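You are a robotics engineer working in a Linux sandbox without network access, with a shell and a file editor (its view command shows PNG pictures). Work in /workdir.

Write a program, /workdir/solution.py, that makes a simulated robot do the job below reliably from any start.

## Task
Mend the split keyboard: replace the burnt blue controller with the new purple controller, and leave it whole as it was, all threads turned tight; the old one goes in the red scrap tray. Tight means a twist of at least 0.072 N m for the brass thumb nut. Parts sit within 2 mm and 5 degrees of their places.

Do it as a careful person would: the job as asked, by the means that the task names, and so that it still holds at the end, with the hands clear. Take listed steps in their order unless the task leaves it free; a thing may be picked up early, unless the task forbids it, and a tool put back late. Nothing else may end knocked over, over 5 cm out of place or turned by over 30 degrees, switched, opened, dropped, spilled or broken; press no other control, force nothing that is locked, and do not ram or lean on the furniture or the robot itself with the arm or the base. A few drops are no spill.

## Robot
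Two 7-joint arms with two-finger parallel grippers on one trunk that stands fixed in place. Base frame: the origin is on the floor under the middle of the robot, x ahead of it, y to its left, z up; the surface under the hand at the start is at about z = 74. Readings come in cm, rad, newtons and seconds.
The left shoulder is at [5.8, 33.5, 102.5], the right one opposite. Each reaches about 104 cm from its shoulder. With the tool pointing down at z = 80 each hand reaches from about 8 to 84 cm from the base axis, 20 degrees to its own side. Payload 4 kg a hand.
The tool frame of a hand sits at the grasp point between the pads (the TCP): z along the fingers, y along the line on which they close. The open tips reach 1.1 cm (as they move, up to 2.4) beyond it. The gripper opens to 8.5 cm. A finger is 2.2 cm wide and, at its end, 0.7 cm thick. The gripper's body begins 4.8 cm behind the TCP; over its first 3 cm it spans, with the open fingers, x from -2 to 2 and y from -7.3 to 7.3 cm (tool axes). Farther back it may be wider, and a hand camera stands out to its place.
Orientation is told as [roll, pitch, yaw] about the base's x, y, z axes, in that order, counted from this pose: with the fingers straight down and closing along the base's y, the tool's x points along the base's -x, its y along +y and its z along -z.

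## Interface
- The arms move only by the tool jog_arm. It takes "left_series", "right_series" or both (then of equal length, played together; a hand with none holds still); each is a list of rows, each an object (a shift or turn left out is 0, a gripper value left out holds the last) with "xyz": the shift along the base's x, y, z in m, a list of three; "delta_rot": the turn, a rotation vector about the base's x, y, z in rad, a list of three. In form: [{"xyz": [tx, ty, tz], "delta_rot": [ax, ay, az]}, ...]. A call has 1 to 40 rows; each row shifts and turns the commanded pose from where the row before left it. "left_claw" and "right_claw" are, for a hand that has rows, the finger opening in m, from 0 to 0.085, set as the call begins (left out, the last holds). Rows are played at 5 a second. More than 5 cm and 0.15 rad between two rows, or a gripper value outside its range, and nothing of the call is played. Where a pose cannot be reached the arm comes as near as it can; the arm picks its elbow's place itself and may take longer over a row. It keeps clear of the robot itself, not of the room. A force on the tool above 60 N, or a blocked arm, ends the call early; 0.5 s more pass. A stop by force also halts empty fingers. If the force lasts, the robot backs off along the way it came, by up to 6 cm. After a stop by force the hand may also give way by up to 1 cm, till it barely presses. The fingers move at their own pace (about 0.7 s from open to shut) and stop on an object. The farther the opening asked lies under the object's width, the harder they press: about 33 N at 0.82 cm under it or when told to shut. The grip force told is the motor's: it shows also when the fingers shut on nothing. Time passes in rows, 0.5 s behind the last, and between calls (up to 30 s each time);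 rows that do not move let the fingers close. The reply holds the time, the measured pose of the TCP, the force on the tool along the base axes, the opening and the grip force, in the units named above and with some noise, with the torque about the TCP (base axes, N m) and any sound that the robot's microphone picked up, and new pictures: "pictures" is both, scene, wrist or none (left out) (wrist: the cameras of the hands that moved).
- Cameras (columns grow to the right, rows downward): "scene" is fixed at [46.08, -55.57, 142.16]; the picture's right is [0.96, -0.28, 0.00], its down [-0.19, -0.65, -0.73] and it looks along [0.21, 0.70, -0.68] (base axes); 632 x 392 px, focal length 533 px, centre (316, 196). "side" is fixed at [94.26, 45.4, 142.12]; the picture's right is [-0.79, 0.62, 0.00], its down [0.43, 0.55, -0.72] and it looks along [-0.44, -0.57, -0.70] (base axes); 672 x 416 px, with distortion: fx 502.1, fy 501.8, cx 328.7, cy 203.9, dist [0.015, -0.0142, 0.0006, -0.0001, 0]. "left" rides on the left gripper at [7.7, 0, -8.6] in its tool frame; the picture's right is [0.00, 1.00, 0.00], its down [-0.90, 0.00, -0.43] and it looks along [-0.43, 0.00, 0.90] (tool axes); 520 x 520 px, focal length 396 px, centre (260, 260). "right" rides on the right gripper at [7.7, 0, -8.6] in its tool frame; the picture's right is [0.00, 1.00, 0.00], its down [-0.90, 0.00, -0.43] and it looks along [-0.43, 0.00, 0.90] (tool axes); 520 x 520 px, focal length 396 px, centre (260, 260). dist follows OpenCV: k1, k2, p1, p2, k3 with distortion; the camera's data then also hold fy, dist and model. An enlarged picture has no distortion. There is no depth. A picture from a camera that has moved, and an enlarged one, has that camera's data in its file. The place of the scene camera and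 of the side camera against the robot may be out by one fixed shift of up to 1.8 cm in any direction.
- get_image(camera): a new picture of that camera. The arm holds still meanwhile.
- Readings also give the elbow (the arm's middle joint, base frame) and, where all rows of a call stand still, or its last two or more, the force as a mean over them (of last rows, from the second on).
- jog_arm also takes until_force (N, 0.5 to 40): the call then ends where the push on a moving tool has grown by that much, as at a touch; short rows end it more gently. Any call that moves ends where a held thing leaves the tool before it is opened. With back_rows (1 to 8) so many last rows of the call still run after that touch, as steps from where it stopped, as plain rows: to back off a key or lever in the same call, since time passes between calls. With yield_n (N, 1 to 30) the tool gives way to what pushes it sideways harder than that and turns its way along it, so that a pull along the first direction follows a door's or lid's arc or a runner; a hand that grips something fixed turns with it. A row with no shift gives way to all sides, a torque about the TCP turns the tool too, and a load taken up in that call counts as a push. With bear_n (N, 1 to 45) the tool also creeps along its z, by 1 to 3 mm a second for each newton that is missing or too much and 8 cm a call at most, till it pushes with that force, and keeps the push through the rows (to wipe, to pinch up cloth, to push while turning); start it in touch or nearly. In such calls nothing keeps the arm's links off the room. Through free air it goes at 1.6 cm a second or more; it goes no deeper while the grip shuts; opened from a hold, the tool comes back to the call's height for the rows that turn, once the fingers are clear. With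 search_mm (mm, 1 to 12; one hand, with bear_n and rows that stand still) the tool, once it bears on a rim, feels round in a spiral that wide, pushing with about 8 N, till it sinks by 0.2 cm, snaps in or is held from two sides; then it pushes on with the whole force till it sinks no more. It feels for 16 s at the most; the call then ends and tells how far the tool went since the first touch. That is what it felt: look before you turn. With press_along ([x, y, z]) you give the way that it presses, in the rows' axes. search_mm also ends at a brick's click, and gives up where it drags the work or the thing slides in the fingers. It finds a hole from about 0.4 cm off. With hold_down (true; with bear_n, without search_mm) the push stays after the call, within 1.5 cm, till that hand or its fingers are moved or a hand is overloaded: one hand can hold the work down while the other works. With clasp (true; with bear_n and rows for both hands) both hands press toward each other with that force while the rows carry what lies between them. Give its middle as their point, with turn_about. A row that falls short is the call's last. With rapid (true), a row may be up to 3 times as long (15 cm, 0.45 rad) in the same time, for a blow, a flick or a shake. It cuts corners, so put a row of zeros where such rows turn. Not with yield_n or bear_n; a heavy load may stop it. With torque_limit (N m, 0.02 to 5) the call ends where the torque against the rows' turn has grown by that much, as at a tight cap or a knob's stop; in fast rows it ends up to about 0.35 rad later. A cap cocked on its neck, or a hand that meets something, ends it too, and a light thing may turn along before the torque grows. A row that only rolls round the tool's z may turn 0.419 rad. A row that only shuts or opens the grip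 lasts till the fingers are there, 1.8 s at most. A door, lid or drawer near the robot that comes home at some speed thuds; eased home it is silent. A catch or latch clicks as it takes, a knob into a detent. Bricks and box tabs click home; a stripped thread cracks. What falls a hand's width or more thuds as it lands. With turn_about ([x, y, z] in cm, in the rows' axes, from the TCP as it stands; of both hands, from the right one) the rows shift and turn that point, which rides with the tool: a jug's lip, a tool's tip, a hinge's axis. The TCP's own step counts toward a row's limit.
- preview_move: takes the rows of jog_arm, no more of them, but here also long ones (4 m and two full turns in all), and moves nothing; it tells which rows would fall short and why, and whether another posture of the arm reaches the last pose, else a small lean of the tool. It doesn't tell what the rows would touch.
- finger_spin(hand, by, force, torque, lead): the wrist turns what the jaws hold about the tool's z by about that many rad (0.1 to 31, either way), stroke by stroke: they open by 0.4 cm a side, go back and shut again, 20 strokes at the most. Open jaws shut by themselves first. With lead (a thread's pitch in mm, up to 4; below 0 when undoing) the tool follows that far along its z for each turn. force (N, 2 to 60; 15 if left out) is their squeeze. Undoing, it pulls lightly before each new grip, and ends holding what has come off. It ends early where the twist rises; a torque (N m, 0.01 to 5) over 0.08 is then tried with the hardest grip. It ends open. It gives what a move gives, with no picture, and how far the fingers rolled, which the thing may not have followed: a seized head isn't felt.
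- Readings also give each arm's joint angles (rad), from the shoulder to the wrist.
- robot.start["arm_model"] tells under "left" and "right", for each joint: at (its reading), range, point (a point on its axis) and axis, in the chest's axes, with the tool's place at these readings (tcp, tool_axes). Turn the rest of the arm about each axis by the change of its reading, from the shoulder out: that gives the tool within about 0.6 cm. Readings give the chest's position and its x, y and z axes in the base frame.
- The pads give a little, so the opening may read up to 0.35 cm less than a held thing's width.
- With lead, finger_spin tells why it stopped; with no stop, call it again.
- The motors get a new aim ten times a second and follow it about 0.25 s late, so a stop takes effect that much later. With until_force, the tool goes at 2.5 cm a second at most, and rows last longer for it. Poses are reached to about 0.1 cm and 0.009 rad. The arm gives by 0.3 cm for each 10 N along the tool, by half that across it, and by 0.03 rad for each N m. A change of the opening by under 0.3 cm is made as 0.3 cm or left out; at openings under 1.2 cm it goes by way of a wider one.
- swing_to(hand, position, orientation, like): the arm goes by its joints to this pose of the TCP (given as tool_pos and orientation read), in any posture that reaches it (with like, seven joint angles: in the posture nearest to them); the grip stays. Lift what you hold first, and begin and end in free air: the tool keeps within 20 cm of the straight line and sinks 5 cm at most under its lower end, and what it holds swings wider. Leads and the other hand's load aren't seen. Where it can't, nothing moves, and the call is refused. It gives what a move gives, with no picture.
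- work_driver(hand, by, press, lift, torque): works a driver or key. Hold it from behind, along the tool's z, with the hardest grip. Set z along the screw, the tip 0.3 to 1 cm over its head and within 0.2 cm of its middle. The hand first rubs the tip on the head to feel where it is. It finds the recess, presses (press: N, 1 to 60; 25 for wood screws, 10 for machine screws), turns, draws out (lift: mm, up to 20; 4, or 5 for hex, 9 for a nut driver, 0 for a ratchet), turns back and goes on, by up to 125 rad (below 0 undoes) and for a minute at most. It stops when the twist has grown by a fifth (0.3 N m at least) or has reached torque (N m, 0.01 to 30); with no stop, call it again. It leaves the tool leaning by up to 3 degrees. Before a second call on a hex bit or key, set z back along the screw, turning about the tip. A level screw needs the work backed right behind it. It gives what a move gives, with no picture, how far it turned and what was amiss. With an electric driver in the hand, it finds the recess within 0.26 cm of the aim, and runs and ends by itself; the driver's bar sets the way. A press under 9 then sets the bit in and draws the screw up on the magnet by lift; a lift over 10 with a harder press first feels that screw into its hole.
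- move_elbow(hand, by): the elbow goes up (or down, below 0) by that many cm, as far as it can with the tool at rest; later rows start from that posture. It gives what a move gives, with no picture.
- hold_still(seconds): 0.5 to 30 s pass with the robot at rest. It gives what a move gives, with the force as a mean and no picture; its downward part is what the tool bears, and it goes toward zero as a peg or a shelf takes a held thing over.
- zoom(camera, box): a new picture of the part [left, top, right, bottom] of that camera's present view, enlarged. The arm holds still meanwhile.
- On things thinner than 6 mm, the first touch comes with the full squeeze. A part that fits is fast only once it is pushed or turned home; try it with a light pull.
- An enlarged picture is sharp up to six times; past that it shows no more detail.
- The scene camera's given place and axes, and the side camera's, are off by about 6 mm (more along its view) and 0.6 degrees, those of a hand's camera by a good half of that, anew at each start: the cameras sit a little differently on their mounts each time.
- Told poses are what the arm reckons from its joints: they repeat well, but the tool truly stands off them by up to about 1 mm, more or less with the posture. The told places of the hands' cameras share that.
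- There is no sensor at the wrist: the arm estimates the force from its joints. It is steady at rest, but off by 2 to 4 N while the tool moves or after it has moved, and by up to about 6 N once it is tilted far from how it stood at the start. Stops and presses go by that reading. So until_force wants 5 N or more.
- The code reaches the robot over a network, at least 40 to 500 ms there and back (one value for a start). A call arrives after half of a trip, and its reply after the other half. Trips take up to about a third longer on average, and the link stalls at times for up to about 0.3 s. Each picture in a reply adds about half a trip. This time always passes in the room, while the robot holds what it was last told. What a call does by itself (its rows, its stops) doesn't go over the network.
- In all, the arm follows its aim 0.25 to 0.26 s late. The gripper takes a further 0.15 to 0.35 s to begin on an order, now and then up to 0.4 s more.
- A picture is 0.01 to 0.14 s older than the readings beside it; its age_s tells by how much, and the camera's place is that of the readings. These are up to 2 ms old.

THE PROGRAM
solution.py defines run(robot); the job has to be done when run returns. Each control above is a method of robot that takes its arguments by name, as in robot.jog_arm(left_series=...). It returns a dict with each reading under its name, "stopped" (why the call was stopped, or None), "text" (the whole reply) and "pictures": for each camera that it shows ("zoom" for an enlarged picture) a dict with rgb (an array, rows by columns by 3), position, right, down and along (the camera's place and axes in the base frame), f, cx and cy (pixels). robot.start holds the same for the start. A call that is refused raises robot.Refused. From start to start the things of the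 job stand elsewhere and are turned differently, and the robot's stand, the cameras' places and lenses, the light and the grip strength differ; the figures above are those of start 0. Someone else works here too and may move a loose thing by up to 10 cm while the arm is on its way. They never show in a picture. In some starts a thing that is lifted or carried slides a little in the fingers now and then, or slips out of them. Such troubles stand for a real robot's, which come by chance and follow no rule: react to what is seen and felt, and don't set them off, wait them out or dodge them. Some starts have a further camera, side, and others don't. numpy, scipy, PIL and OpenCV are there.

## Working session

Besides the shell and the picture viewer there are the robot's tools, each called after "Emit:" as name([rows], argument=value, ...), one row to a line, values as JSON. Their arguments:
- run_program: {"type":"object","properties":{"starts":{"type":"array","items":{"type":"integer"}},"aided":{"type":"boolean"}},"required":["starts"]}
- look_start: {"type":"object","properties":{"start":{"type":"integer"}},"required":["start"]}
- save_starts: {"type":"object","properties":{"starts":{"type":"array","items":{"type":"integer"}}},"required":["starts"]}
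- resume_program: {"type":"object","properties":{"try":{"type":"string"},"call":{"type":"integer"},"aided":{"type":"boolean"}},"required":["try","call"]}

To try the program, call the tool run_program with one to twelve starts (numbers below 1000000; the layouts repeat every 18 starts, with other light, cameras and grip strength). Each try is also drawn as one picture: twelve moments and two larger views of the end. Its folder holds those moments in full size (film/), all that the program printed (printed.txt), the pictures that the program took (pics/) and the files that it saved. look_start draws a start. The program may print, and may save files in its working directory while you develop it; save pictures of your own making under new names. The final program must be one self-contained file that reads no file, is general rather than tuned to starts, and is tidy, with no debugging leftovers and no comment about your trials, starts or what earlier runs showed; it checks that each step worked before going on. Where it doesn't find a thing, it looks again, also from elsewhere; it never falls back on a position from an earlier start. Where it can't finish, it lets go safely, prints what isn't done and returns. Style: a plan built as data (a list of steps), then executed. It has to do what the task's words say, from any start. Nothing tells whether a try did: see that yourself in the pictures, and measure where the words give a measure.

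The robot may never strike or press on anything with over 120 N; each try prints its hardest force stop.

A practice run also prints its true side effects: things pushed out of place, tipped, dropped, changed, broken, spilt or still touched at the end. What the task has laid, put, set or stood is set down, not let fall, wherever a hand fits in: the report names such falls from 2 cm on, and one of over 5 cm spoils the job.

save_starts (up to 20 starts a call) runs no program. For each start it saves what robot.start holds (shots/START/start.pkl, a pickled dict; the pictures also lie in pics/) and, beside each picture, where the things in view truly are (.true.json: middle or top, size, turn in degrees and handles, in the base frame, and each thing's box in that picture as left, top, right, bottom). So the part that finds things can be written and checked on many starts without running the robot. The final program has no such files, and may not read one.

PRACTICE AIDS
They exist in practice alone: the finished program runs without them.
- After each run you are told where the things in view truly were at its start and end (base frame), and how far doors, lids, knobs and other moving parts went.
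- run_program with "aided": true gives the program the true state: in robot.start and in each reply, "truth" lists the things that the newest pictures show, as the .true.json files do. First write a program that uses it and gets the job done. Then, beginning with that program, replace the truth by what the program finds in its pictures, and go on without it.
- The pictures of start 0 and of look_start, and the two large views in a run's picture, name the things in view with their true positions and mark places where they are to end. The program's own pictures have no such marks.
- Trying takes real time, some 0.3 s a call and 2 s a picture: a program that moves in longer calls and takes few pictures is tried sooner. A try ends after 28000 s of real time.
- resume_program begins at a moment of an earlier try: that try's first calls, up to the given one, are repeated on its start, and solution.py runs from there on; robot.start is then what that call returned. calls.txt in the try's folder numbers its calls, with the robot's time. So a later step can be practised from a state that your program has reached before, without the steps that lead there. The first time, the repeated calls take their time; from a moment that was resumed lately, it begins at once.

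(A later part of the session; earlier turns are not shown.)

```bash
cd /workdir && cat dev/hooks.py dev/ed.py dev/mkresume.py dev/vt.py dev/mont.py; ls runs/020_start7 runs/019_start7 | head -80; nproc
```

```text
# ================= DEV HOOKS =================
import builtins, pickle, traceback, functools, json
np.set_printoptions(precision=3, suppress=True, linewidth=200)
_LOG = open('log.txt', 'w'); _S = {'job': None, 'n': 0, 'truth': {}, 'calls': 0}
def _log(*a):
    j = _S['job']; builtins.print('%6.1f #%d' % (j.hand.reply.get('t', 0) if j else 0, _S['calls']), *a, file=_LOG, flush=True)
def print(*a):
    _log('PRINT', *a); builtins.print(*[str(x)[:150] for x in a])
def _six(T): return np.r_[T[:3, 3], np.degrees(Rotation.from_matrix(T[:3, :3]).as_euler('xyz'))].round(3)
def _fmt(x):
    if isinstance(x, np.ndarray) and x.shape == (4, 4): return str(_six(x))
    if isinstance(x, (Part, Fixture)): return x.name
    if isinstance(x, float): return '%.3f' % x
    if isinstance(x, tuple): return '(' + ', '.join(map(_fmt, x)) + ')'
    return str(x)[:60]
_view_init = View.__init__
def _vi(self, picture, hand, mount, gains):
    _view_init(self, picture, hand, mount, gains); self.told = camera_pose(picture)
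    _S.setdefault('views', []).append(dict(call=_S['calls'], hand=hand, told=self.told, mount=mount, gains=gains, f=picture['f'], cx=picture['cx'])); pickle.dump(_S['views'], open('views.pkl', 'wb'))
View.__init__ = _vi
_fit = fit
def fit(model, views, guess, spread, step=0.08, **k):
    T, s = _fit(model, views, guess, spread, step, **k); _S['n'] += 1
    import sys; who = sys._getframe(1).f_code.co_name
    if who in ('calibrate', 'recognise', '<listcomp>', '<genexpr>') and s > .5: return T, s
    _log('   fit', _S['n'], who, 'share %.2f' % s, 'd', step_between(guess, T))
    if who in ('check_grip', 'sight', 'update', 'examine') and (s < .62 or _S.get('all')):
        ims = []
        for v in views:
            im = np.ascontiguousarray(np.clip((v.rgb / 255) ** .7 * 255, 0, 255).astype(np.uint8)[:, :, ::-1])
            pl, px, inw = outline(model, T, v); m = match_edges(model, T, v, 3); e = edge_errors(m, T, v); good = {tuple(p) for p, x in zip(m[0], e) if abs(x) < 2}
            for p, q in zip(px, pl): cv2.circle(im, tuple(int(x) for x in np.rint(np.clip(p, -1e4, 1e4) * 8)), 10, (0, 255, 0) if tuple(q) in good else (0, 0, 255), -1, cv2.LINE_AA, 3)
            ims.append(im)
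        cv2.imwrite('fit%03d.jpg' % _S['n'], np.hstack(ims))
    return T, s
def _wrap(cls, name, after=None):
    f = getattr(cls, name)
    @functools.wraps(f)
    def g(self, *a, **k):
        if after is None: _log(name, *map(_fmt, a))
        r = f(self, *a, **k)
        if after: _log('  ', name, *[_fmt(x) for x in a if not isinstance(x, (list, np.ndarray))], '->', after(self, r))
        return r
    setattr(cls, name, g)
def _hand(h, r): return '%s pos %s F %s gap %s/%s %s' % (_fmt(r), _six(h.pose), h.reading('contact_force'), h.reading('finger_gap'), h.reading('grip_force'), [l for l in h.reply['text'].split('\n') if 'heard' in l or 'reach' in l or 'fingers' in l])
for _n in ('push', 'spin', 'lift'): _wrap(Hand, _n, _hand)
_wrap(Job, 'strokes', lambda j, r: _hand(j.hand, None))
_wrap(Job, 'start_thread', lambda j, r: _hand(j.hand, None))
_wrap(Job, 'close_on', lambda j, r: _hand(j.hand, None))
_wrap(Job, 'check_grip', lambda j, r: _six(j.grip))
_wrap(Job, 'update', lambda j, r: {f.name[:6]: _six(T)[[0, 1, 5]].tolist() for f, T in j.fixtures.items()})
_wrap(Job, 'survey', lambda j, r: {f.name[:6]: _six(T)[[0, 1, 5]].tolist() for f, T in j.fixtures.items()})
for _n in ('seat_error', 'locate', 'examine', 'offer'): _wrap(Job, _n, lambda j, r: _fmt(r))
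_wrap(Job, 'look_at_seat', lambda j, r: None if r is None else _six(inverse(j.keyboard) @ r))
_wrap(Camera, 'calibrate', lambda c, r: (_six(r), _six(inverse(c.told_mount) @ c.mount), c.offset[:3, 3]))
_attempt = attempt
def attempt(robot, label, action, *a):
    _log('==', label)
    j = _S['job']
    try: pickle.dump(_state(j), open('state%04d.pkl' % _S['calls'], 'wb'))
    except Exception as e: _log('nostate', e)
    return _attempt(robot, label, action, *a)
def _state(j):
    return dict(table=j.table, fixtures={f.name: T for f, T in j.fixtures.items()}, letters=j.keys and j.keys.letters, mounted=[p.name for p in j.mounted], last={p.name: T for p, T in j.last_seen.items()},
                held=j.held and j.held.name, grip=j.grip, zero=j.hand.wrist_zero, on_tool=j.camera.told_mount, offset=j.camera.offset, mount=j.camera.mount, gains=j.camera.gains, lens={k: v for k, v in j.camera.lens.items() if k != 'rgb'})
class _Robot:
    def __init__(s, r): s.r = r; s.Refused = r.Refused; s.start = r.start
    def __getattr__(s, n):
        def call(**k):
            r = getattr(s.r, n)(**k); _S['calls'] += 1
            if r.get('stopped') and 'as much as was asked' not in r['stopped']: _log('   STOP', n, r['stopped'][:150])
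            if 'heard' in r.get('text', ''): _log('   HEARD', [l for l in r['text'].split('\n') if 'heard' in l])
            for t in r.get('truth', []):
                if 'centre' not in t or 'leaflet' in t['name']: continue
                key = (t['name'], tuple(t['centre']), t.get('yaw'), t.get('tilt'))
                if key not in _S['truth']: _S['truth'][key] = 1; _log('      TRUE', t['name'][:16], t['centre'], t.get('yaw'), t.get('tilt'))
            return r
        return call
_job_init = Job.__init__
def _ji(self, robot):
    _job_init(self, robot); _S['job'] = self
Job.__init__ = _ji
_run = run
def run(robot):
    try: _run(_Robot(robot))
    except Exception: _log(traceback.format_exc()); builtins.print(traceback.format_exc()[-700:])
def sub(p,pairs):
    p='/workdir/dev/'+p; s=open(p).read()
    for a,b in pairs:
        assert s.count(a)==1,(p,a,s.count(a))
        s=s.replace(a,b)
    open(p,'w').write(s)
def cut(p,start,end,new):
    p='/workdir/dev/'+p; s=open(p).read(); i=s.index(start); k=s.index(end,i) if end else len(s)
    open(p,'w').write(s[:i]+new+s[k:])
G,V,P,H,J='src/a_geometry.py','src/b_vision.py','src/c_parts.py','src/d_hand.py','src/e_job.py'
import sys,base64,pickle
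# mkresume.py runfolder call [body.py] -> /tmp/r.py : restores the job state; body defines go(job) or PLAN is run from label
run,call=sys.argv[1],int(sys.argv[2])
b=base64.b64encode(open(f'/workdir/runs/{run}/state{call:04d}.pkl','rb').read()).decode()
label=[l.split('== ')[1].strip() for l in open(f'/workdir/runs/{run}/log.txt') if f' #{call} == ' in l][-1]
open('/tmp/r.py','w').write(f'''
import base64
_ST=pickle.loads(base64.b64decode("{b}")); _LABEL={label!r}
def _restore(robot):
    st=_ST; P={{p.name:p for p in (NEAR_NUT,FAR_NUT,GUARD,DISPLAY,OLD_CONTROLLER,NEW_CONTROLLER)}}; F={{f.name:f for f in (KEYBOARD,SPARES,SCRAP)}}
    r=robot.r.hold_still(seconds=0.5); r=dict(r); r['pictures']={{'right':robot.r.get_image(camera='right')['pictures']['right']}}; robot.start=r
    j=Job(robot); j.table=st['table']; j.fixtures={{F[k]:v for k,v in st['fixtures'].items()}}
    if st['letters']: j.keys=KeyTracker.__new__(KeyTracker); j.keys.letters=st['letters']
    j.mounted={{P[n] for n in st['mounted']}}; j.last_seen={{P[k]:v for k,v in st['last'].items()}}; j.held=st['held'] and P[st['held']]; j.grip=st['grip']
    j.hand.wrist_zero=st['zero']; j.hand.anchor(); j.camera.told_mount=st['on_tool']; j.camera.offset=st['offset']; j.camera.mount=st['mount']; j.camera.gains=st['gains']
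    _S['calls']={call}+2
    return j
def run(robot):
    global Job,PLAN
    robot=_Robot(robot)
    try:
        j=_restore(robot)
        if 'go' in globals(): return go(j)
        PLAN[:]=PLAN[[s[0] for s in PLAN].index(_LABEL):]
        Job=lambda robot:j
        _run(robot)
    except Exception: _log(traceback.format_exc()); builtins.print(traceback.format_exc()[-700:])
''')
print(label)
import json,glob,sys,os
for _f in sorted(glob.glob('/workdir/dev/src/[a-c]_*.py')): exec(open(_f).read())
np.set_printoptions(precision=3,suppress=True,linewidth=170)
def pic(p):
    d=json.load(open(p+'.json')); d['rgb']=cv2.imread(p+'.png')[:,:,::-1].copy(); return d
M0=steps_to_poses(np.load('/workdir/dev/cal0.npy')[:6])
def gains_of(p):
    m=np.median(pic(p)['rgb'][:300].reshape(-1,3),0); return m.mean()/m
G0=gains_of('/workdir/runs/010_start0/b0_w')
def V0(p): return View(pic('/workdir/runs/'+p.replace('/','_start0/')),M0,G0)
def six(T): return np.r_[T[:3,3],np.degrees(Rotation.from_matrix(T[:3,:3]).as_euler('xyz'))]
def overlay(model,T,v,text=''):
    im=np.ascontiguousarray(np.clip((v.rgb/255)**0.7*255,0,255).astype(np.uint8)[:,:,::-1])
    pl,px,inw=outline(model,T,v); m=match_edges(model,T,v,3); e=edge_errors(m,T,v); good={tuple(p) for p,x in zip(m[0],e) if abs(x)<2}
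    for p,q in zip(px,pl): cv2.circle(im,tuple(int(x) for x in np.rint(np.clip(p,-1e4,1e4)*8)),10,(0,255,0) if tuple(q) in good else (0,0,255),-1,cv2.LINE_AA,3)
    cv2.putText(im,text,(3,14),0,0.45,(0,255,255),1); return im
def sheet(ims,cols,out='/tmp/a.png',sc=1):
    h=max(i.shape[0] for i in ims);w=max(i.shape[1] for i in ims); M=np.zeros((-(-len(ims)//cols)*h,cols*w,3),np.uint8)
    for k,i in enumerate(ims): M[k//cols*h:k//cols*h+i.shape[0],k%cols*w:k%cols*w+i.shape[1]]=i
    cv2.imwrite(out,cv2.resize(M,None,fx=sc,fy=sc,interpolation=cv2.INTER_AREA))
def plan(v,T,hx,hy,cell,tick=0.5,text=''):
    im=np.ascontiguousarray(np.clip((v.from_above(v.rgb,T,hx,hy,cell)/255)**0.7*255,0,255).astype(np.uint8)[:,:,::-1]); o=im.copy()
    for t in spaced(hx,tick): r=int(round((t+hx)/cell)); cv2.line(o,(0,r),(2000,r),(255,255,0),1); cv2.putText(im,'%.1f'%t,(0,r),0,0.35,(0,255,255),1)
    for t in spaced(hy,tick): c=int(round((t+hy)/cell)); cv2.line(o,(c,0),(c,2000),(255,255,0),1); cv2.putText(im,'%.1f'%t,(c,10),0,0.35,(0,255,255),1)
    im=cv2.addWeighted(im,0.75,o,0.25,0); cv2.putText(im,text,(30,im.shape[0]-6),0,0.45,(0,255,255),1); return im
def measure(build,p0,views,T=np.eye(4),reaches=(12,9,7,5,4,3,3)):
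    p=np.array(p0,float)
    for r in reaches:
        model=build(p); ms=[]
        for v in views:
            pl,px,inw=outline(model,T,v); m=match_edges(model,T,v,r)
            idx=[i for i,q in enumerate(pl) if (np.abs(m[0]-q).sum(1)<1e-9).any()]
            ms.append((idx,m[1],m[2]))
        def res(q):
            mod=build(q)
            return np.concatenate([(outline(mod,T,v)[1][i]*n).sum(1)-l for v,(i,n,l) in zip(views,ms)]+[(q-p0)*0.5])
        s=least_squares(res,p,loss='cauchy',f_scale=0.3*r,diff_step=None,x_scale=1.0,max_nfev=6); p=s.x
    return p,np.median(np.abs(s.fun)),len(s.fun)
def rectn(x0,x1,hy,z,tone,wall=0.,corner=.06,n=14):
    x,y=(x0+corner,x1-corner),hy-corner
    sides=[((x[0],-hy),(x[1],-hy)),((x1,-y),(x1,y)),((x[1],hy),(x[0],hy)),((x0,y),(x0,-y))]
    return np.vstack([line((*a,z),(*b,z),tone,wall,np.hypot(*np.subtract(a,b))/(n+.5)) for a,b in sides])
import sys,cv2,numpy as np
# mont.py out cols scale rot files...
out,cols,sc,rot=sys.argv[1],int(sys.argv[2]),float(sys.argv[3]),int(sys.argv[4])
ims=[cv2.imread(f) for f in sys.argv[5:]]
ims=[cv2.resize(i,None,fx=sc,fy=sc,interpolation=cv2.INTER_CUBIC if sc>1 else cv2.INTER_AREA) for i in ims]
if rot: ims=[np.ascontiguousarray(i[::-1,::-1]) for i in ims]
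h=max(i.shape[0] for i in ims);w=max(i.shape[1] for i in ims)
rows=-(-len(ims)//cols)
M=np.zeros((rows*h,cols*w,3),np.uint8)
for k,i in enumerate(ims):
    if len(ims)>1: cv2.putText(i,'/'.join(sys.argv[5+k].split('/')[-2:])[-34:-4],(3,12),0,0.4,(0,255,255),1)
    M[k//cols*h:k//cols*h+i.shape[0],k%cols*w:k%cols*w+i.shape[1]]=i
cv2.imwrite(out,M)
runs/019_start7:
calls.txt
film
film.png
fit051.jpg
fit056.jpg
log.txt
pics
printed.txt
solution.py
state0000.pkl
state0001.pkl
state0007.pkl
state0026.pkl
state0064.pkl
state0102.pkl
state0123.pkl
state0144.pkl
state0165.pkl
state0194.pkl
state0197.pkl
state0200.pkl
state0203.pkl
state0206.pkl
state0209.pkl
state0212.pkl
state0215.pkl
state0218.pkl
state0221.pkl
views.pkl

runs/020_start7:
calls.txt
film
film.png
fit011.jpg
fit012.jpg
log.txt
pics
printed.txt
solution.py
state0167.pkl
state0198.pkl
state0227.pkl
state0255.pkl
state0307.pkl
state0361.pkl
views.pkl
2
```

```bash
cd /workdir && cut -c1-220 runs/020_start7/log.txt | head -150
```

```text
 450.2 #167 == plug in the new controller
 450.2 #168       TRUE green acrylic gu [62.4, -23.9, 75.3] -117.0 0
 450.2 #168       TRUE new purple contr [62.8, -10.4, 75.0] -117.0 0
 450.2 #168       TRUE red display modu [59.6, -16.5, 74.9] -117.0 0
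 450.2 #168       TRUE brass thumb nut [67.0, -18.3, 74.9] -93.0 0
 450.2 #168       TRUE brass thumb nut [69.2, -13.8, 74.9] -100.0 0
 450.2 #168       TRUE burnt blue contr [64.3, 32.4, 75.0] -41.0 0
 450.2 #168       TRUE beige spares tra [63.1, -17.4, 74.6] -117.0 0
 450.2 #168       TRUE split keyboard h [64.0, 10.0, 76.3] -90.0 0
 457.3 #172       TRUE red scrap tray [64.5, 32.7, 75.1] -99.0 0
 459.4 #173    fit 1 examine share 0.94 d [ 0.03   0.01  -0.005  0.    -0.     0.014]
 459.4 #173    fit 2 examine share 0.86 d [-0.03  -0.01  -0.004 -0.     0.     0.014]
 459.4 #173    examine new controller -> [ 62.743 -10.391  75.141   0.465  -0.094 -27.229]
 459.4 #173    locate new controller -> [ 62.743 -10.391  75.141   0.465  -0.094 -27.229]
 468.9 #179    push -> False pos [ 62.82  -10.38   77.11    0.     -0.115 -27.044] F [2.9, 0.5, 2.0] gap 3.0/0.2 []
 468.9 #180       TRUE new purple contr [62.8, -10.3, 75.0] -117.0 0
 470.9 #180    close_on new controller -> None pos [ 62.82  -10.38   77.12    0.     -0.115 -27.044] F [2.9, 0.4, 2.2] gap 1.8/20.7 []
 470.9 #181       TRUE new purple contr [62.7, -10.4, 76.2] -117.0 0
 472.7 #181    lift 1.200 -> None pos [ 62.71  -10.4    78.3     0.     -0.229 -27.044] F [3.3, -0.4, -0.6] gap 1.8/21.1 []
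 472.7 #182    fit 3 check_grip share 0.84 d [-0.086 -0.011  0.059  0.003  0.002  0.005]
 472.7 #182    check_grip -> [-0.086 -0.011 -1.891  0.178  0.116  0.311]
 472.7 #183       TRUE new purple contr [66.0, 4.8, 76.7] -90.0 0
 477.2 #184    update keyboard -> {'keyboa': [65.138, 4.849, -0.221], 'spares': [63.223, -17.38, -27.286], 'scrap ': [64.631, 32.819, -8.645]}
 477.2 #185    fit 4 check_grip share 0.83 d [ 0.001 -0.    -0.002  0.     0.001 -0.001]
 477.2 #185    check_grip -> [-0.085 -0.011 -1.893  0.205  0.16   0.26 ]
 477.2 #186       TRUE new purple contr [66.0, 4.8, 77.1] -91.0 0
 478.8 #187       TRUE new purple contr [66.0, 4.8, 76.8] -90.0 0
 479.8 #188       TRUE new purple contr [66.0, 4.9, 76.6] -90.0 0
 480.8 #189       TRUE new purple contr [66.0, 4.9, 76.5] -90.0 0
 481.8 #190       TRUE new purple contr [66.0, 4.8, 76.0] -90.0 0
 484.4 #190    push -> True pos [66.01   4.84  78.15   0.     0.    -0.286] F [1.7, -2.1, 1.7] gap 1.8/20.9 []
 484.4 #190    seat_error new controller -> (0.021, 0.147, 0.006)
 484.4 #190    offer new controller -> 0.147
 488.6 #191    push 24 0.100 -> True pos [66.03   4.84  78.14   0.115  0.    -0.401] F [0.7, -0.3, 2.2] gap 1.8/20.7 []
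 488.6 #192       TRUE new purple contr [66.0, 4.8, 75.9] -90.0 0
 494.3 #192    push 31 0.100 -> True pos [66.01   4.86  78.04  -0.401 -0.115 -0.401] F [-2.9, -1.9, 2.1] gap 1.8/20.5 []
 494.3 #193       TRUE new purple contr [65.9, 4.8, 75.9] -90.0 0
 500.5 #193    push 38 0.100 -> True pos [65.96   4.85  78.04   0.    -0.115 -0.401] F [-0.1, -0.7, 3.4] gap 1.8/21.0 []
 500.5 #194    HEARD ['heard: snap']
 500.5 #194       TRUE new purple contr [65.9, 4.8, 75.8] -90.0 0
 506.3 #197    update keyboard -> {'keyboa': [65.101, 4.866, -0.235], 'spares': [63.223, -17.38, -27.286], 'scrap ': [64.631, 32.819, -8.645]}
 506.3 #198    fit 5 sight share 0.92 d [-0.082  0.006 -0.064  0.001  0.016 -0.002]
 506.3 #198    look_at_seat new controller -> [ 0.8    0.005  2.022  0.035  0.92  -0.121]
 506.3 #198    seat_error new controller -> (0.005, -0.098, 0.016)
 506.3 #198 == plug in the display
 515.1 #204    fit 6 examine share 0.68 d [-0.035  0.011  0.046  0.    -0.     0.001]
 515.1 #204    fit 7 examine share 0.63 d [-0.017 -0.012  0.035 -0.    -0.     0.001]
 515.1 #204    examine display -> [ 59.514 -16.454  75.287   0.316   1.689 -27.032]
 515.1 #204    locate display -> [ 59.514 -16.454  75.287   0.316   1.689 -27.032]
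 524.3 #210    push -> False pos [ 58.76  -16.07   77.14   -0.286   0.172 -26.986] F [2.7, -0.9, -0.6] gap 2.59/0.1 []
 524.3 #211       TRUE red display modu [59.5, -16.4, 74.9] -117.0 0
 526.4 #211    close_on display -> None pos [ 58.76  -16.07   77.14    0.     -0.172 -26.986] F [1.3, -1.8, -0.3] gap 1.4/20.2 []
 526.4 #212       TRUE red display modu [59.5, -16.4, 76.1] -117.0 0
 528.1 #212    lift 1.200 -> None pos [ 58.73  -16.05   78.34    0.     -0.172 -26.986] F [2.3, -2.2, -0.5] gap 1.4/20.7 []
 528.1 #213    fit 8 check_grip share 1.00 d [ 0.014 -0.006 -0.116 -0.004  0.006  0.005]
 528.1 #213    check_grip -> [ 0.864 -0.006 -1.996 -0.231  0.358  0.277]
 528.1 #214       TRUE red display modu [65.4, 4.8, 77.6] -90.0 0
 533.0 #215    update keyboard -> {'keyboa': [65.158, 4.846, -0.251], 'spares': [63.223, -17.38, -27.286], 'scrap ': [64.631, 32.819, -8.645]}
 533.0 #216    fit 9 check_grip share 1.00 d [ 0.029 -0.001 -0.033  0.003 -0.003 -0.003]
 533.0 #216    check_grip -> [ 0.893 -0.007 -2.03  -0.038  0.213  0.125]
 533.0 #217       TRUE red display modu [65.4, 4.8, 77.9] -90.0 0
 535.7 #219       TRUE red display modu [65.4, 4.9, 77.6] -90.0 0
 536.6 #220       TRUE red display modu [65.3, 4.9, 77.4] -90.0 0
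 537.6 #221       TRUE red display modu [65.3, 4.9, 76.9] -90.0 0
 541.0 #221    push -> True pos [64.46   4.86  79.11  -0.286 -0.516 -0.172] F [1.9, -1.2, 3.5] gap 1.4/20.7 []
 541.0 #221    seat_error display -> (0.014, 0.048, 0.009)
 541.0 #221    offer display -> 0.048
 541.0 #222    HEARD ['heard: snap']
 541.0 #222       TRUE new purple contr [66.0, 4.8, 75.8] -90.0 0
 541.0 #222       TRUE red display modu [65.3, 4.8, 76.8] -90.0 1
 545.7 #222    push 24 0.100 -> True pos [64.49   4.81  78.9    0.229 -0.344 -0.229] F [0.2, -1.8, 2.3] gap 1.4/20.6 ['heard: snap']
 545.7 #223       TRUE red display modu [65.3, 4.8, 76.8] -90.0 0
 551.3 #226    update keyboard -> {'keyboa': [65.128, 4.826, -0.239], 'spares': [63.223, -17.38, -27.286], 'scrap ': [64.631, 32.819, -8.645]}
 551.3 #227    fit 10 sight share 0.94 d [-0.014  0.011 -0.143 -0.001  0.023  0.002]
 551.3 #227    look_at_seat display -> [ 0.2    0.011  3.027 -0.046  1.295  0.142]
 551.3 #227    seat_error display -> (0.011, -0.023, 0.023)
 551.3 #227 == put the guard back
 551.3 #228       TRUE teal t-shirt [52.9, -63.6, 78.6] None None
 559.9 #233    fit 11 examine share 0.52 d [-0.155 -0.012  0.158 -0.     0.    -0.003]
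 559.9 #233    fit 12 examine share 0.52 d [ 0.155  0.012  0.158 -0.    -0.    -0.003]
 559.9 #233    examine guard -> [ 63.217 -24.28   75.492  -0.312   0.366 -27.347]
 559.9 #233    locate guard -> [ 63.217 -24.28   75.492  -0.312   0.366 -27.347]
 569.5 #239    push -> False pos [ 63.21  -24.24   77.15    0.057   0.    -27.215] F [1.3, -0.6, 0.5] gap 4.99/0.2 []
 569.5 #240       TRUE green acrylic gu [62.4, -23.8, 75.4] -117.0 0
 571.5 #240    close_on guard -> None pos [ 63.2   -24.23   77.16    0.057   0.    -27.215] F [1.3, -0.6, 0.6] gap 3.79/28.5 []
 571.5 #241       TRUE green acrylic gu [62.4, -23.9, 76.6] -117.0 0
 573.3 #241    lift 1.200 -> None pos [ 63.18  -24.28   78.39    0.172   0.    -27.215] F [1.5, -1.3, -0.3] gap 3.79/28.4 []
 573.3 #242    fit 13 check_grip share 0.75 d [-0.868 -0.015 -0.084 -0.002 -0.005  0.004]
 573.3 #242    check_grip -> [-0.868 -0.015 -1.704 -0.134 -0.262  0.214]
 573.3 #243       TRUE green acrylic gu [65.2, 4.9, 79.3] -90.0 0
 578.8 #244    update keyboard -> {'keyboa': [65.134, 4.865, -0.212], 'spares': [63.223, -17.38, -27.286], 'scrap ': [64.631, 32.819, -8.645]}
 578.8 #245    fit 14 check_grip share 0.75 d [-0.003  0.002  0.001  0.    -0.001 -0.   ]
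 578.8 #245    check_grip -> [-0.871 -0.013 -1.703 -0.13  -0.294  0.206]
 578.8 #246       TRUE green acrylic gu [65.2, 4.9, 79.6] -90.0 0
 580.7 #247       TRUE green acrylic gu [65.2, 4.9, 79.5] -90.0 0
 581.7 #248       TRUE green acrylic gu [65.2, 5.0, 79.3] -90.0 0
 582.7 #249       TRUE green acrylic gu [65.2, 4.8, 79.1] -90.0 0
 583.6 #250       TRUE green acrylic gu [65.2, 4.9, 77.7] -90.0 0
 583.6 #250       TRUE red display modu [65.4, 4.8, 76.8] -90.0 0
 589.3 #250    push -> True pos [66.09   4.87  79.46   0.115  0.286 -0.115] F [1.3, -0.1, 1.5] gap 3.79/28.1 []
 589.3 #250    seat_error guard -> (0.077, 0.021, 0.005)
 589.3 #250    offer guard -> 0.021
 589.3 #251       TRUE green acrylic gu [65.2, 4.9, 77.6] -90.0 0
 594.6 #254    update keyboard -> {'keyboa': [65.124, 4.846, -0.231], 'spares': [63.223, -17.38, -27.286], 'scrap ': [64.631, 32.819, -8.645]}
 594.6 #255    fit 15 sight share 0.93 d [ 0.054  0.048 -0.145  0.003 -0.003  0.004]
 594.6 #255    look_at_seat guard -> [ 0.001  0.048  3.858  0.182 -0.166  0.222]
 594.6 #255    seat_error guard -> (0.048, 0.108, 0.006)
 594.6 #255 == screw the near thumb nut tight
 602.9 #261    fit 16 examine share 0.68 d [ 0.001  0.005  0.014 -0.     0.    -0.   ]
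 602.9 #261    examine near thumb nut -> [ 69.213 -13.813  75.483  -0.1     4.359  -0.004]
 602.9 #261    locate near thumb nut -> [ 69.213 -13.813  75.483  -0.1     4.359  -0.004]
 611.8 #267    push -> False pos [ 69.22  -13.8    76.9    -0.516   0.401   0.115] F [2.1, 0.0, 0.1] gap 2.71/0.1 []
 611.8 #268       TRUE brass thumb nut [69.2, -13.8, 75.0] -102.0 3
 614.0 #268    close_on near thumb nut -> None pos [ 69.23  -13.8    76.89   -0.516   0.401   0.115] F [2.2, 0.0, 0.0] gap 1.6/25.3 []
 614.0 #269       TRUE brass thumb nut [69.2, -13.8, 76.2] -102.0 3
 615.8 #269    lift 1.200 -> None pos [ 69.24  -13.8    78.13   -0.516   0.401   0.115] F [1.1, -2.2, -0.8] gap 1.6/24.9 []
 615.8 #270    fit 17 check_grip share 0.77 d [-0.02   0.01   0.068 -0.023 -0.001  0.   ]
 615.8 #270    check_grip -> [-0.02   0.01  -1.382 -1.302 -0.069  0.001]
 615.8 #271       TRUE brass thumb nut [62.0, 6.1, 79.7] -102.0 1
 620.0 #272    update keyboard -> {'keyboa': [65.142, 4.828, -0.323], 'spares': [63.223, -17.38, -27.286], 'scrap ': [64.631, 32.819, -8.645]}
 620.0 #273       TRUE brass thumb nut [62.0, 6.1, 79.6] -102.0 1
 620.0 #273    fit 18 check_grip share 0.80 d [ 0.002 -0.001 -0.003 -0.008 -0.008  0.   ]
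 620.0 #273    check_grip -> [-0.017  0.009 -1.385 -1.736 -0.551  0.014]
 620.0 #274       TRUE brass thumb nut [62.0, 6.1, 80.0] -102.0 1
 621.5 #275       TRUE brass thumb nut [62.0, 6.2, 79.8] -102.0 0
 622.6 #276       TRUE brass thumb nut [62.0, 6.2, 79.6] -102.0 0
 623.6 #277       TRUE brass thumb nut [62.0, 6.1, 79.4] -102.0 0
 624.6 #278       TRUE brass thumb nut [62.0, 6.1, 78.8] -103.0 0
 628.2 #278    push -> True pos [61.96   6.08  80.68   1.891  0.516 -0.401] F [2.2, -0.8, 1.8] gap 1.56/24.7 []
 628.2 #278    seat_error near thumb nut -> (0.022, 0.457, 0.003)
 628.2 #278    offer near thumb nut -> 0.457
 628.2 #279       TRUE brass thumb nut [62.0, 6.1, 78.7] -30.0 0
 636.8 #280       TRUE brass thumb nut [62.0, 6.1, 78.7] -31.0 0
 637.5 #280    start_thread near thumb nut -> None pos [62.02   6.12  80.62   1.776  0.802 73.51 ] F [0.9, -3.9, -0.5] gap 1.56/24.8 []
 651.1 #285    update keyboard -> {'keyboa': [65.122, 4.812, -0.245], 'spares': [63.223, -17.38, -27.286], 'scrap ': [64.631, 32.819, -8.645]}
 651.1 #286    fit 19 sight share 0.89 d [-0.059  0.018  0.29  -0.005  0.013 -0.   ]
 651.1 #286    look_at_seat near thumb nut -> [-3.2    1.316  5.18  -0.268  0.722 -0.002]
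 651.1 #286    seat_error near thumb nut -> (0.016, 0.330, 0.013)
 659.3 #292    push -> False pos [61.9    6.12  80.37  -0.229  0.     0.115] F [0.8, -1.5, -0.2] gap 2.68/0.2 []
 661.1 #294       TRUE brass thumb nut [61.9, 6.1, 78.7] 43.0 0
 675.9 #296       TRUE brass thumb nut [61.9, 6.1, 78.6] 117.0 0
 688.9 #298       TRUE brass thumb nut [61.9, 6.1, 78.5] -169.0 0
 696.3 #299       TRUE brass thumb nut [61.9, 6.2, 78.5] -169.0 0
 696.3 #299       TRUE split keyboard h [63.9, 10.0, 76.3] -90.0 0
 703.0 #300       TRUE brass thumb nut [61.9, 6.1, 78.5] -94.0 0
 717.0 #302       TRUE green acrylic gu [65.1, 4.9, 77.6] -90.0 0
 717.0 #302       TRUE new purple contr [65.9, 4.8, 75.8] -91.0 0
 717.0 #302       TRUE brass thumb nut [61.9, 6.1, 78.4] -21.0 0
 731.9 #303    strokes near thumb nut -0.290 -> None pos [61.96   6.07  80.41   0.    -0.115  0.115] F [0.1, -0.7, 0.0] gap 2.48/0.0 []
 731.9 #304    STOP finger_spin the twist at the wrist rose to the torque asked for
```

```bash
cd /workdir && for r in 019_start7 019_start4 018_start4; do echo $r; grep -E "controller|contr |HEARD|push (24|31|38)" runs/$r/log.txt | cut -c1-170 | head -60; done
```

```text
019_start7
   0.0 #1       TRUE new purple contr [62.7, -10.4, 75.0] -117.0 0
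   0.0 #1       TRUE burnt blue contr [66.0, 4.8, 75.9] -90.0 0
 187.5 #60       TRUE new purple contr [62.8, -10.4, 75.0] -117.0 0
 221.2 #76       TRUE burnt blue contr [65.9, 4.8, 75.9] -90.0 0
 395.2 #134    HEARD ['heard: pop']
 414.4 #144 == put the burnt controller in the scrap tray
 426.3 #154    HEARD ['heard: pop']
 426.3 #154       TRUE burnt blue contr [66.0, 4.8, 76.0] -90.0 0
 428.5 #154    close_on burnt controller -> None pos [65.95   4.83  78.05   0.057 -0.286 -0.286] F [0.7, 0.9, 1.8] gap 1.8/20.7 ['heard: pop']
 428.5 #155       TRUE burnt blue contr [65.9, 4.9, 77.4] -90.0 0
 432.3 #156       TRUE burnt blue contr [65.9, 4.9, 77.3] -90.0 0
 432.3 #157       TRUE burnt blue contr [63.8, 32.3, 78.9] -42.0 37
 437.8 #160       TRUE burnt blue contr [64.1, 32.2, 76.3] -41.0 38
 440.3 #161       TRUE burnt blue contr [64.2, 32.3, 75.7] -41.0 38
 443.8 #162       TRUE burnt blue contr [64.3, 32.4, 75.0] -41.0 0
 449.0 #165 == plug in the new controller
 458.1 #171    examine new controller -> [ 62.698 -10.4    75.231   0.241   0.436 -27.194]
 458.1 #171    locate new controller -> [ 62.698 -10.4    75.231   0.241   0.436 -27.194]
 469.7 #178    close_on new controller -> None pos [ 62.71  -10.41   77.15   -0.229   0.286 -27.101] F [2.9, -2.0, -0.1] gap 1.8/20.9 []
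 469.7 #179       TRUE new purple contr [62.8, -10.4, 76.2] -117.0 0
 471.7 #181       TRUE new purple contr [65.9, 4.8, 76.6] -90.0 0
 476.2 #183       TRUE new purple contr [66.0, 4.8, 76.6] -90.0 0
 476.2 #184       TRUE new purple contr [66.0, 4.8, 76.9] -90.0 0
 478.1 #185       TRUE new purple contr [66.0, 4.9, 76.8] -90.0 0
 480.1 #187       TRUE new purple contr [66.0, 4.8, 76.4] -90.0 0
 481.0 #188       TRUE new purple contr [66.0, 4.8, 76.0] -90.0 0
 483.7 #188    seat_error new controller -> (0.025, 0.280, 0.006)
 483.7 #188    offer new controller -> 0.280
 483.7 #189       TRUE new purple contr [66.0, 4.8, 76.0] -90.0 1
 495.6 #194    seat_error new controller -> (0.026, 0.276, 0.011)
 495.6 #194 PRINT plug in the new controller: the new controller is not home
 500.9 #197 == plug in the new controller
 502.9 #200    seat_error new controller -> (0.010, 0.272, 0.010)
 502.9 #200 PRINT plug in the new controller: the new controller is not home
 507.7 #203 == plug in the new controller
 509.9 #206    seat_error new controller -> (0.023, 0.271, 0.011)
 509.9 #206 PRINT plug in the new controller: the new controller is not home
 514.8 #209 == plug in the new controller
 517.0 #212    seat_error new controller -> (0.025, 0.270, 0.012)
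 517.0 #212 PRINT plug in the new controller: the new controller is not home
 521.7 #215 == plug in the new controller
 523.9 #218    seat_error new controller -> (0.021, 0.278, 0.010)
 523.9 #218 PRINT plug in the new controller: the new controller is not home
 532.8 #222 PRINT Not done: plug in the new controller; plug in the display; put the guard back; screw the near thumb nut tight; screw the far thumb nut tight; withdraw t
019_start4
   0.0 #1       TRUE new purple contr [57.6, -22.9, 75.0] -85.0 0
   0.0 #1       TRUE burnt blue contr [61.0, -5.2, 75.9] -90.0 0
 116.4 #45       TRUE burnt blue contr [61.1, -5.2, 75.9] -90.0 0
 376.9 #134    HEARD ['heard: pop']
 396.5 #144 == put the burnt controller in the scrap tray
 408.5 #154    HEARD ['heard: pop']
 408.5 #154       TRUE burnt blue contr [61.1, -5.2, 76.0] -90.0 0
 410.7 #154    close_on burnt controller -> None pos [60.95  -5.2   78.1   -0.229 -0.286  0.401] F [-0.6, -2.8, 2.0] gap 1.79/22.9 ['heard: pop']
 410.7 #155       TRUE burnt blue contr [61.0, -5.2, 77.3] -90.0 0
 414.5 #157       TRUE burnt blue contr [60.7, 22.1, 78.5] -45.0 19
 420.0 #159       TRUE burnt blue contr [60.7, 22.1, 78.4] -45.0 19
 420.0 #160       TRUE burnt blue contr [60.7, 22.2, 76.0] -45.0 19
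 422.6 #161       TRUE burnt blue contr [60.8, 22.3, 75.4] -45.0 19
 425.8 #162       TRUE burnt blue contr [60.7, 22.3, 75.0] -44.0 0
 431.2 #165 == plug in the new controller
 441.0 #171    examine new controller -> [ 57.588 -22.852  75.236   0.141   0.076   4.904]
 441.0 #171    locate new controller -> [ 57.588 -22.852  75.236   0.141   0.076   4.904]
 450.2 #178       TRUE new purple contr [57.7, -22.9, 75.0] -85.0 0
 452.3 #178    close_on new controller -> None pos [ 57.62  -22.86   77.16   -0.229   0.115   5.099] F [-0.9, 0.6, 0.3] gap 1.79/21.5 []
 452.3 #179       TRUE new purple contr [57.7, -22.8, 76.2] -85.0 0
 454.1 #181       TRUE new purple contr [61.0, -5.3, 76.6] -90.0 0
 459.1 #184       TRUE new purple contr [61.0, -5.2, 77.0] -90.0 0
 460.9 #185       TRUE new purple contr [61.2, -5.2, 76.8] -90.0 1
 461.9 #186       TRUE new purple contr [61.2, -5.2, 76.5] -90.0 0
 462.9 #187       TRUE new purple contr [61.1, -5.2, 76.3] -90.0 0
 463.9 #188       TRUE new purple contr [61.1, -5.2, 76.0] -90.0 0
 466.8 #188    seat_error new controller -> (0.007, 0.277, 0.003)
 466.8 #188    offer new controller -> 0.277
 466.8 #189    HEARD ['heard: snap']
 466.8 #189       TRUE new purple contr [61.0, -5.2, 75.9] -90.0 0
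 478.2 #194    seat_error new controller -> (0.003, 0.142, 0.014)
 478.2 #194 PRINT plug in the new controller: the new controller is not home
 483.2 #197 == plug in the new controller
 485.5 #200    seat_error new controller -> (0.014, 0.138, 0.014)
 485.5 #200 PRINT plug in the new controller: the new controller is not home
 490.6 #203 == plug in the new controller
 492.8 #206    seat_error new controller -> (0.001, 0.124, 0.014)
 492.8 #206 PRINT plug in the new controller: the new controller is not home
 497.9 #209 == plug in the new controller
 500.1 #212    seat_error new controller -> (0.010, 0.110, 0.013)
 500.1 #212 PRINT plug in the new controller: the new controller is not home
 505.0 #215 == plug in the new controller
 507.6 #218    seat_error new controller -> (0.000, 0.123, 0.014)
 507.6 #218 PRINT plug in the new controller: the new controller is not home
 516.2 #222 PRINT Not done: plug in the new controller; plug in the display; put the guard back; screw the near thumb nut tight; screw the far thumb nut tight; withdraw t
018_start4
   0.0 #1       TRUE new purple contr [57.6, -22.9, 75.0] -85.0 0
   0.0 #1       TRUE burnt blue contr [61.0, -5.2, 75.9] -90.0 0
  61.7 #38    examine new controller -> [ 57.607 -22.831  75.251   0.221  -0.122   4.616]
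  61.7 #38    locate new controller -> [ 57.607 -22.831  75.251   0.221  -0.122   4.616]
  80.5 #50       TRUE new purple contr [57.6, -22.8, 75.0] -86.0 0
  90.5 #58       TRUE new purple contr [57.7, -22.8, 75.0] -86.0 0
 109.8 #74       TRUE new purple contr [57.7, -22.8, 75.0] -85.0 0
 111.8 #76       TRUE new purple contr [57.7, -22.9, 75.0] -85.0 0
 131.3 #91       TRUE new purple contr [57.7, -23.3, 75.0] -88.0 0
```

```bash
cd /workdir && sed -n 150,260p runs/020_start7/log.txt | cut -c1-200; cat runs/020_start7/printed.txt; sed -n 185,200p runs/020_start7/calls.txt | cut -c1-300
```

```text
 731.9 #304    STOP finger_spin the twist at the wrist rose to the torque asked for
 731.9 #304       TRUE brass thumb nut [61.9, 6.1, 78.3] -122.0 0
 764.0 #304    spin -> the twist at the wrist rose to the torque asked for pos [ 61.89    6.13   80.31    0.115  -0.401 132.926] F [1.1, 0.5, -0.6] gap 2.48/0.1 ['fingers rolled: 7.889']
 771.4 #306    update keyboard -> {'keyboa': [65.057, 4.8, -0.45], 'spares': [63.223, -17.38, -27.286], 'scrap ': [64.631, 32.819, -8.645]}
 771.4 #307    fit 20 sight share 0.85 d [-0.073  0.016 -0.064  0.001  0.006 -0.   ]
 771.4 #307    look_at_seat near thumb nut -> [-3.2    1.316  4.8    0.083  0.358  0.   ]
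 771.4 #307    seat_error near thumb nut -> (0.016, -0.050, 0.006)
 771.4 #307 == screw the far thumb nut tight
 779.8 #313    fit 21 examine share 0.86 d [ 0.069  0.014  0.259  0.    -0.    -0.   ]
 779.8 #313    examine far thumb nut -> [ 66.996 -18.274  75.516   0.085  -1.273 179.999]
 779.8 #313    locate far thumb nut -> [ 66.996 -18.274  75.516   0.085  -1.273 179.999]
 788.6 #319    push -> False pos [ 67.    -18.26   76.97    0.     -0.115   0.286] F [0.0, -2.7, 0.2] gap 2.71/0.1 []
 788.6 #320       TRUE brass thumb nut [67.1, -18.3, 75.0] -93.0 0
 790.6 #320    close_on far thumb nut -> None pos [ 67.01  -18.26   76.99   -0.115   0.401   0.286] F [1.4, -0.9, 1.4] gap 1.6/25.1 []
 790.6 #321       TRUE brass thumb nut [67.1, -18.3, 76.2] -93.0 0
 792.4 #321    lift 1.200 -> None pos [ 67.04  -18.29   78.21   -0.115   0.401   0.286] F [0.8, 0.1, 0.0] gap 1.6/24.8 []
 792.4 #322    fit 22 check_grip share 0.79 d [-0.039 -0.011  0.031  0.008  0.006  0.   ]
 792.4 #322    check_grip -> [-0.039 -0.011 -1.419  0.443  0.352  0.001]
 792.4 #323       TRUE brass thumb nut [68.4, 3.5, 79.6] -94.0 1
 796.7 #324       TRUE brass thumb nut [68.4, 3.5, 79.5] -94.0 1
 796.7 #324    update keyboard -> {'keyboa': [65.034, 4.823, -0.382], 'spares': [63.223, -17.38, -27.286], 'scrap ': [64.631, 32.819, -8.645]}
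 796.7 #325    fit 23 check_grip share 0.76 d [ 0.036 -0.002 -0.049 -0.004 -0.01  -0.   ]
 796.7 #325    check_grip -> [-0.004 -0.012 -1.468  0.189 -0.195 -0.002]
 796.7 #326       TRUE brass thumb nut [68.3, 3.6, 80.0] -94.0 0
 798.2 #327       TRUE brass thumb nut [68.3, 3.5, 79.8] -94.0 0
 799.2 #328       TRUE brass thumb nut [68.3, 3.6, 79.6] -94.0 1
 800.4 #329       TRUE brass thumb nut [68.3, 3.5, 79.3] -94.0 0
 801.4 #330       TRUE brass thumb nut [68.3, 3.5, 78.8] -94.0 0
 805.1 #330    push -> True pos [68.25   3.5   80.77  -0.401  0.115 -0.401] F [0.5, -0.7, 1.7] gap 1.6/25.6 []
 805.1 #330    seat_error far thumb nut -> (0.030, 0.462, 0.004)
 805.1 #330    offer far thumb nut -> 0.462
 805.1 #331       TRUE brass thumb nut [68.3, 3.5, 78.7] -21.0 0
 814.5 #332    start_thread far thumb nut -> None pos [68.23   3.44  80.72  -0.286  0.286 73.912] F [2.8, -1.6, 0.5] gap 1.6/24.9 []
 827.9 #337    update keyboard -> {'keyboa': [65.037, 4.843, -0.355], 'spares': [63.223, -17.38, -27.286], 'scrap ': [64.631, 32.819, -8.645]}
 827.9 #338    fit 24 sight share 0.92 d [-0.036 -0.017  0.314 -0.001  0.014 -0.   ]
 827.9 #338    look_at_seat far thumb nut -> [ 3.2   -1.317  5.248 -0.048  0.815 -0.   ]
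 827.9 #338    seat_error far thumb nut -> (0.017, 0.398, 0.014)
 836.8 #344    push -> False pos [68.25   3.58  80.44  -0.286 -0.115 -0.172] F [1.5, -0.5, -0.6] gap 2.68/0.0 []
 838.7 #346       TRUE brass thumb nut [68.3, 3.5, 78.7] 54.0 0
 846.5 #347       TRUE brass thumb nut [68.3, 3.5, 78.7] 55.0 0
 853.5 #348       TRUE brass thumb nut [68.3, 3.5, 78.6] 127.0 0
 867.5 #350       TRUE brass thumb nut [68.3, 3.5, 78.5] -159.0 0
 881.5 #352       TRUE brass thumb nut [68.3, 3.5, 78.5] -86.0 0
 895.5 #354       TRUE brass thumb nut [68.3, 3.5, 78.4] -12.0 0
 909.5 #356       TRUE brass thumb nut [68.3, 3.5, 78.4] 61.0 0
 917.3 #357       TRUE brass thumb nut [68.3, 3.5, 78.4] 60.0 0
 924.3 #357    strokes far thumb nut -0.358 -> None pos [68.21   3.55  80.43   0.115  0.057  0.286] F [-0.7, -2.1, 0.6] gap 2.48/0.1 []
 924.3 #358    STOP finger_spin the twist at the wrist rose to the torque asked for
 924.3 #358       TRUE brass thumb nut [68.3, 3.5, 78.3] -110.0 0
 924.3 #358       TRUE split keyboard h [63.9, 10.0, 76.3] -91.0 0
 942.0 #358    spin -> the twist at the wrist rose to the torque asked for pos [  68.27     3.44    80.39    -0.229   -0.401 -124.275] F [2.2, -1.5, 1.2] gap 2.48/0.0 ['fingers rolled: 2.932']
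 946.9 #360    update keyboard -> {'keyboa': [65.03, 4.81, -0.454], 'spares': [63.223, -17.38, -27.286], 'scrap ': [64.631, 32.819, -8.645]}
 946.9 #361    fit 25 sight share 0.91 d [-0.042 -0.008 -0.037 -0.001  0.007 -0.   ]
 946.9 #361    look_at_seat far thumb nut -> [ 3.2   -1.309  4.884 -0.037  0.414 -0.   ]
 946.9 #361    seat_error far thumb nut -> (0.009, 0.034, 0.007)
 946.9 #361 == withdraw the hand
 952.0 #362 PRINT The keyboard is mended.
The keyboard is mended.
185 477.4 s zoom
186 478.8 s jog_arm
187 479.8 s jog_arm
188 480.8 s jog_arm
189 481.8 s jog_arm
190 484.4 s jog_arm
191 488.6 s jog_arm
192 494.3 s jog_arm
193 500.5 s jog_arm
194 502.9 s jog_arm
195 504.5 s jog_arm
196 506.3 s jog_arm
197 506.4 s get_image
198 506.6 s zoom
199 510.8 s jog_arm
200 510.9 s get_image
```

View /workdir/runs/020_start7/fit011.jpg

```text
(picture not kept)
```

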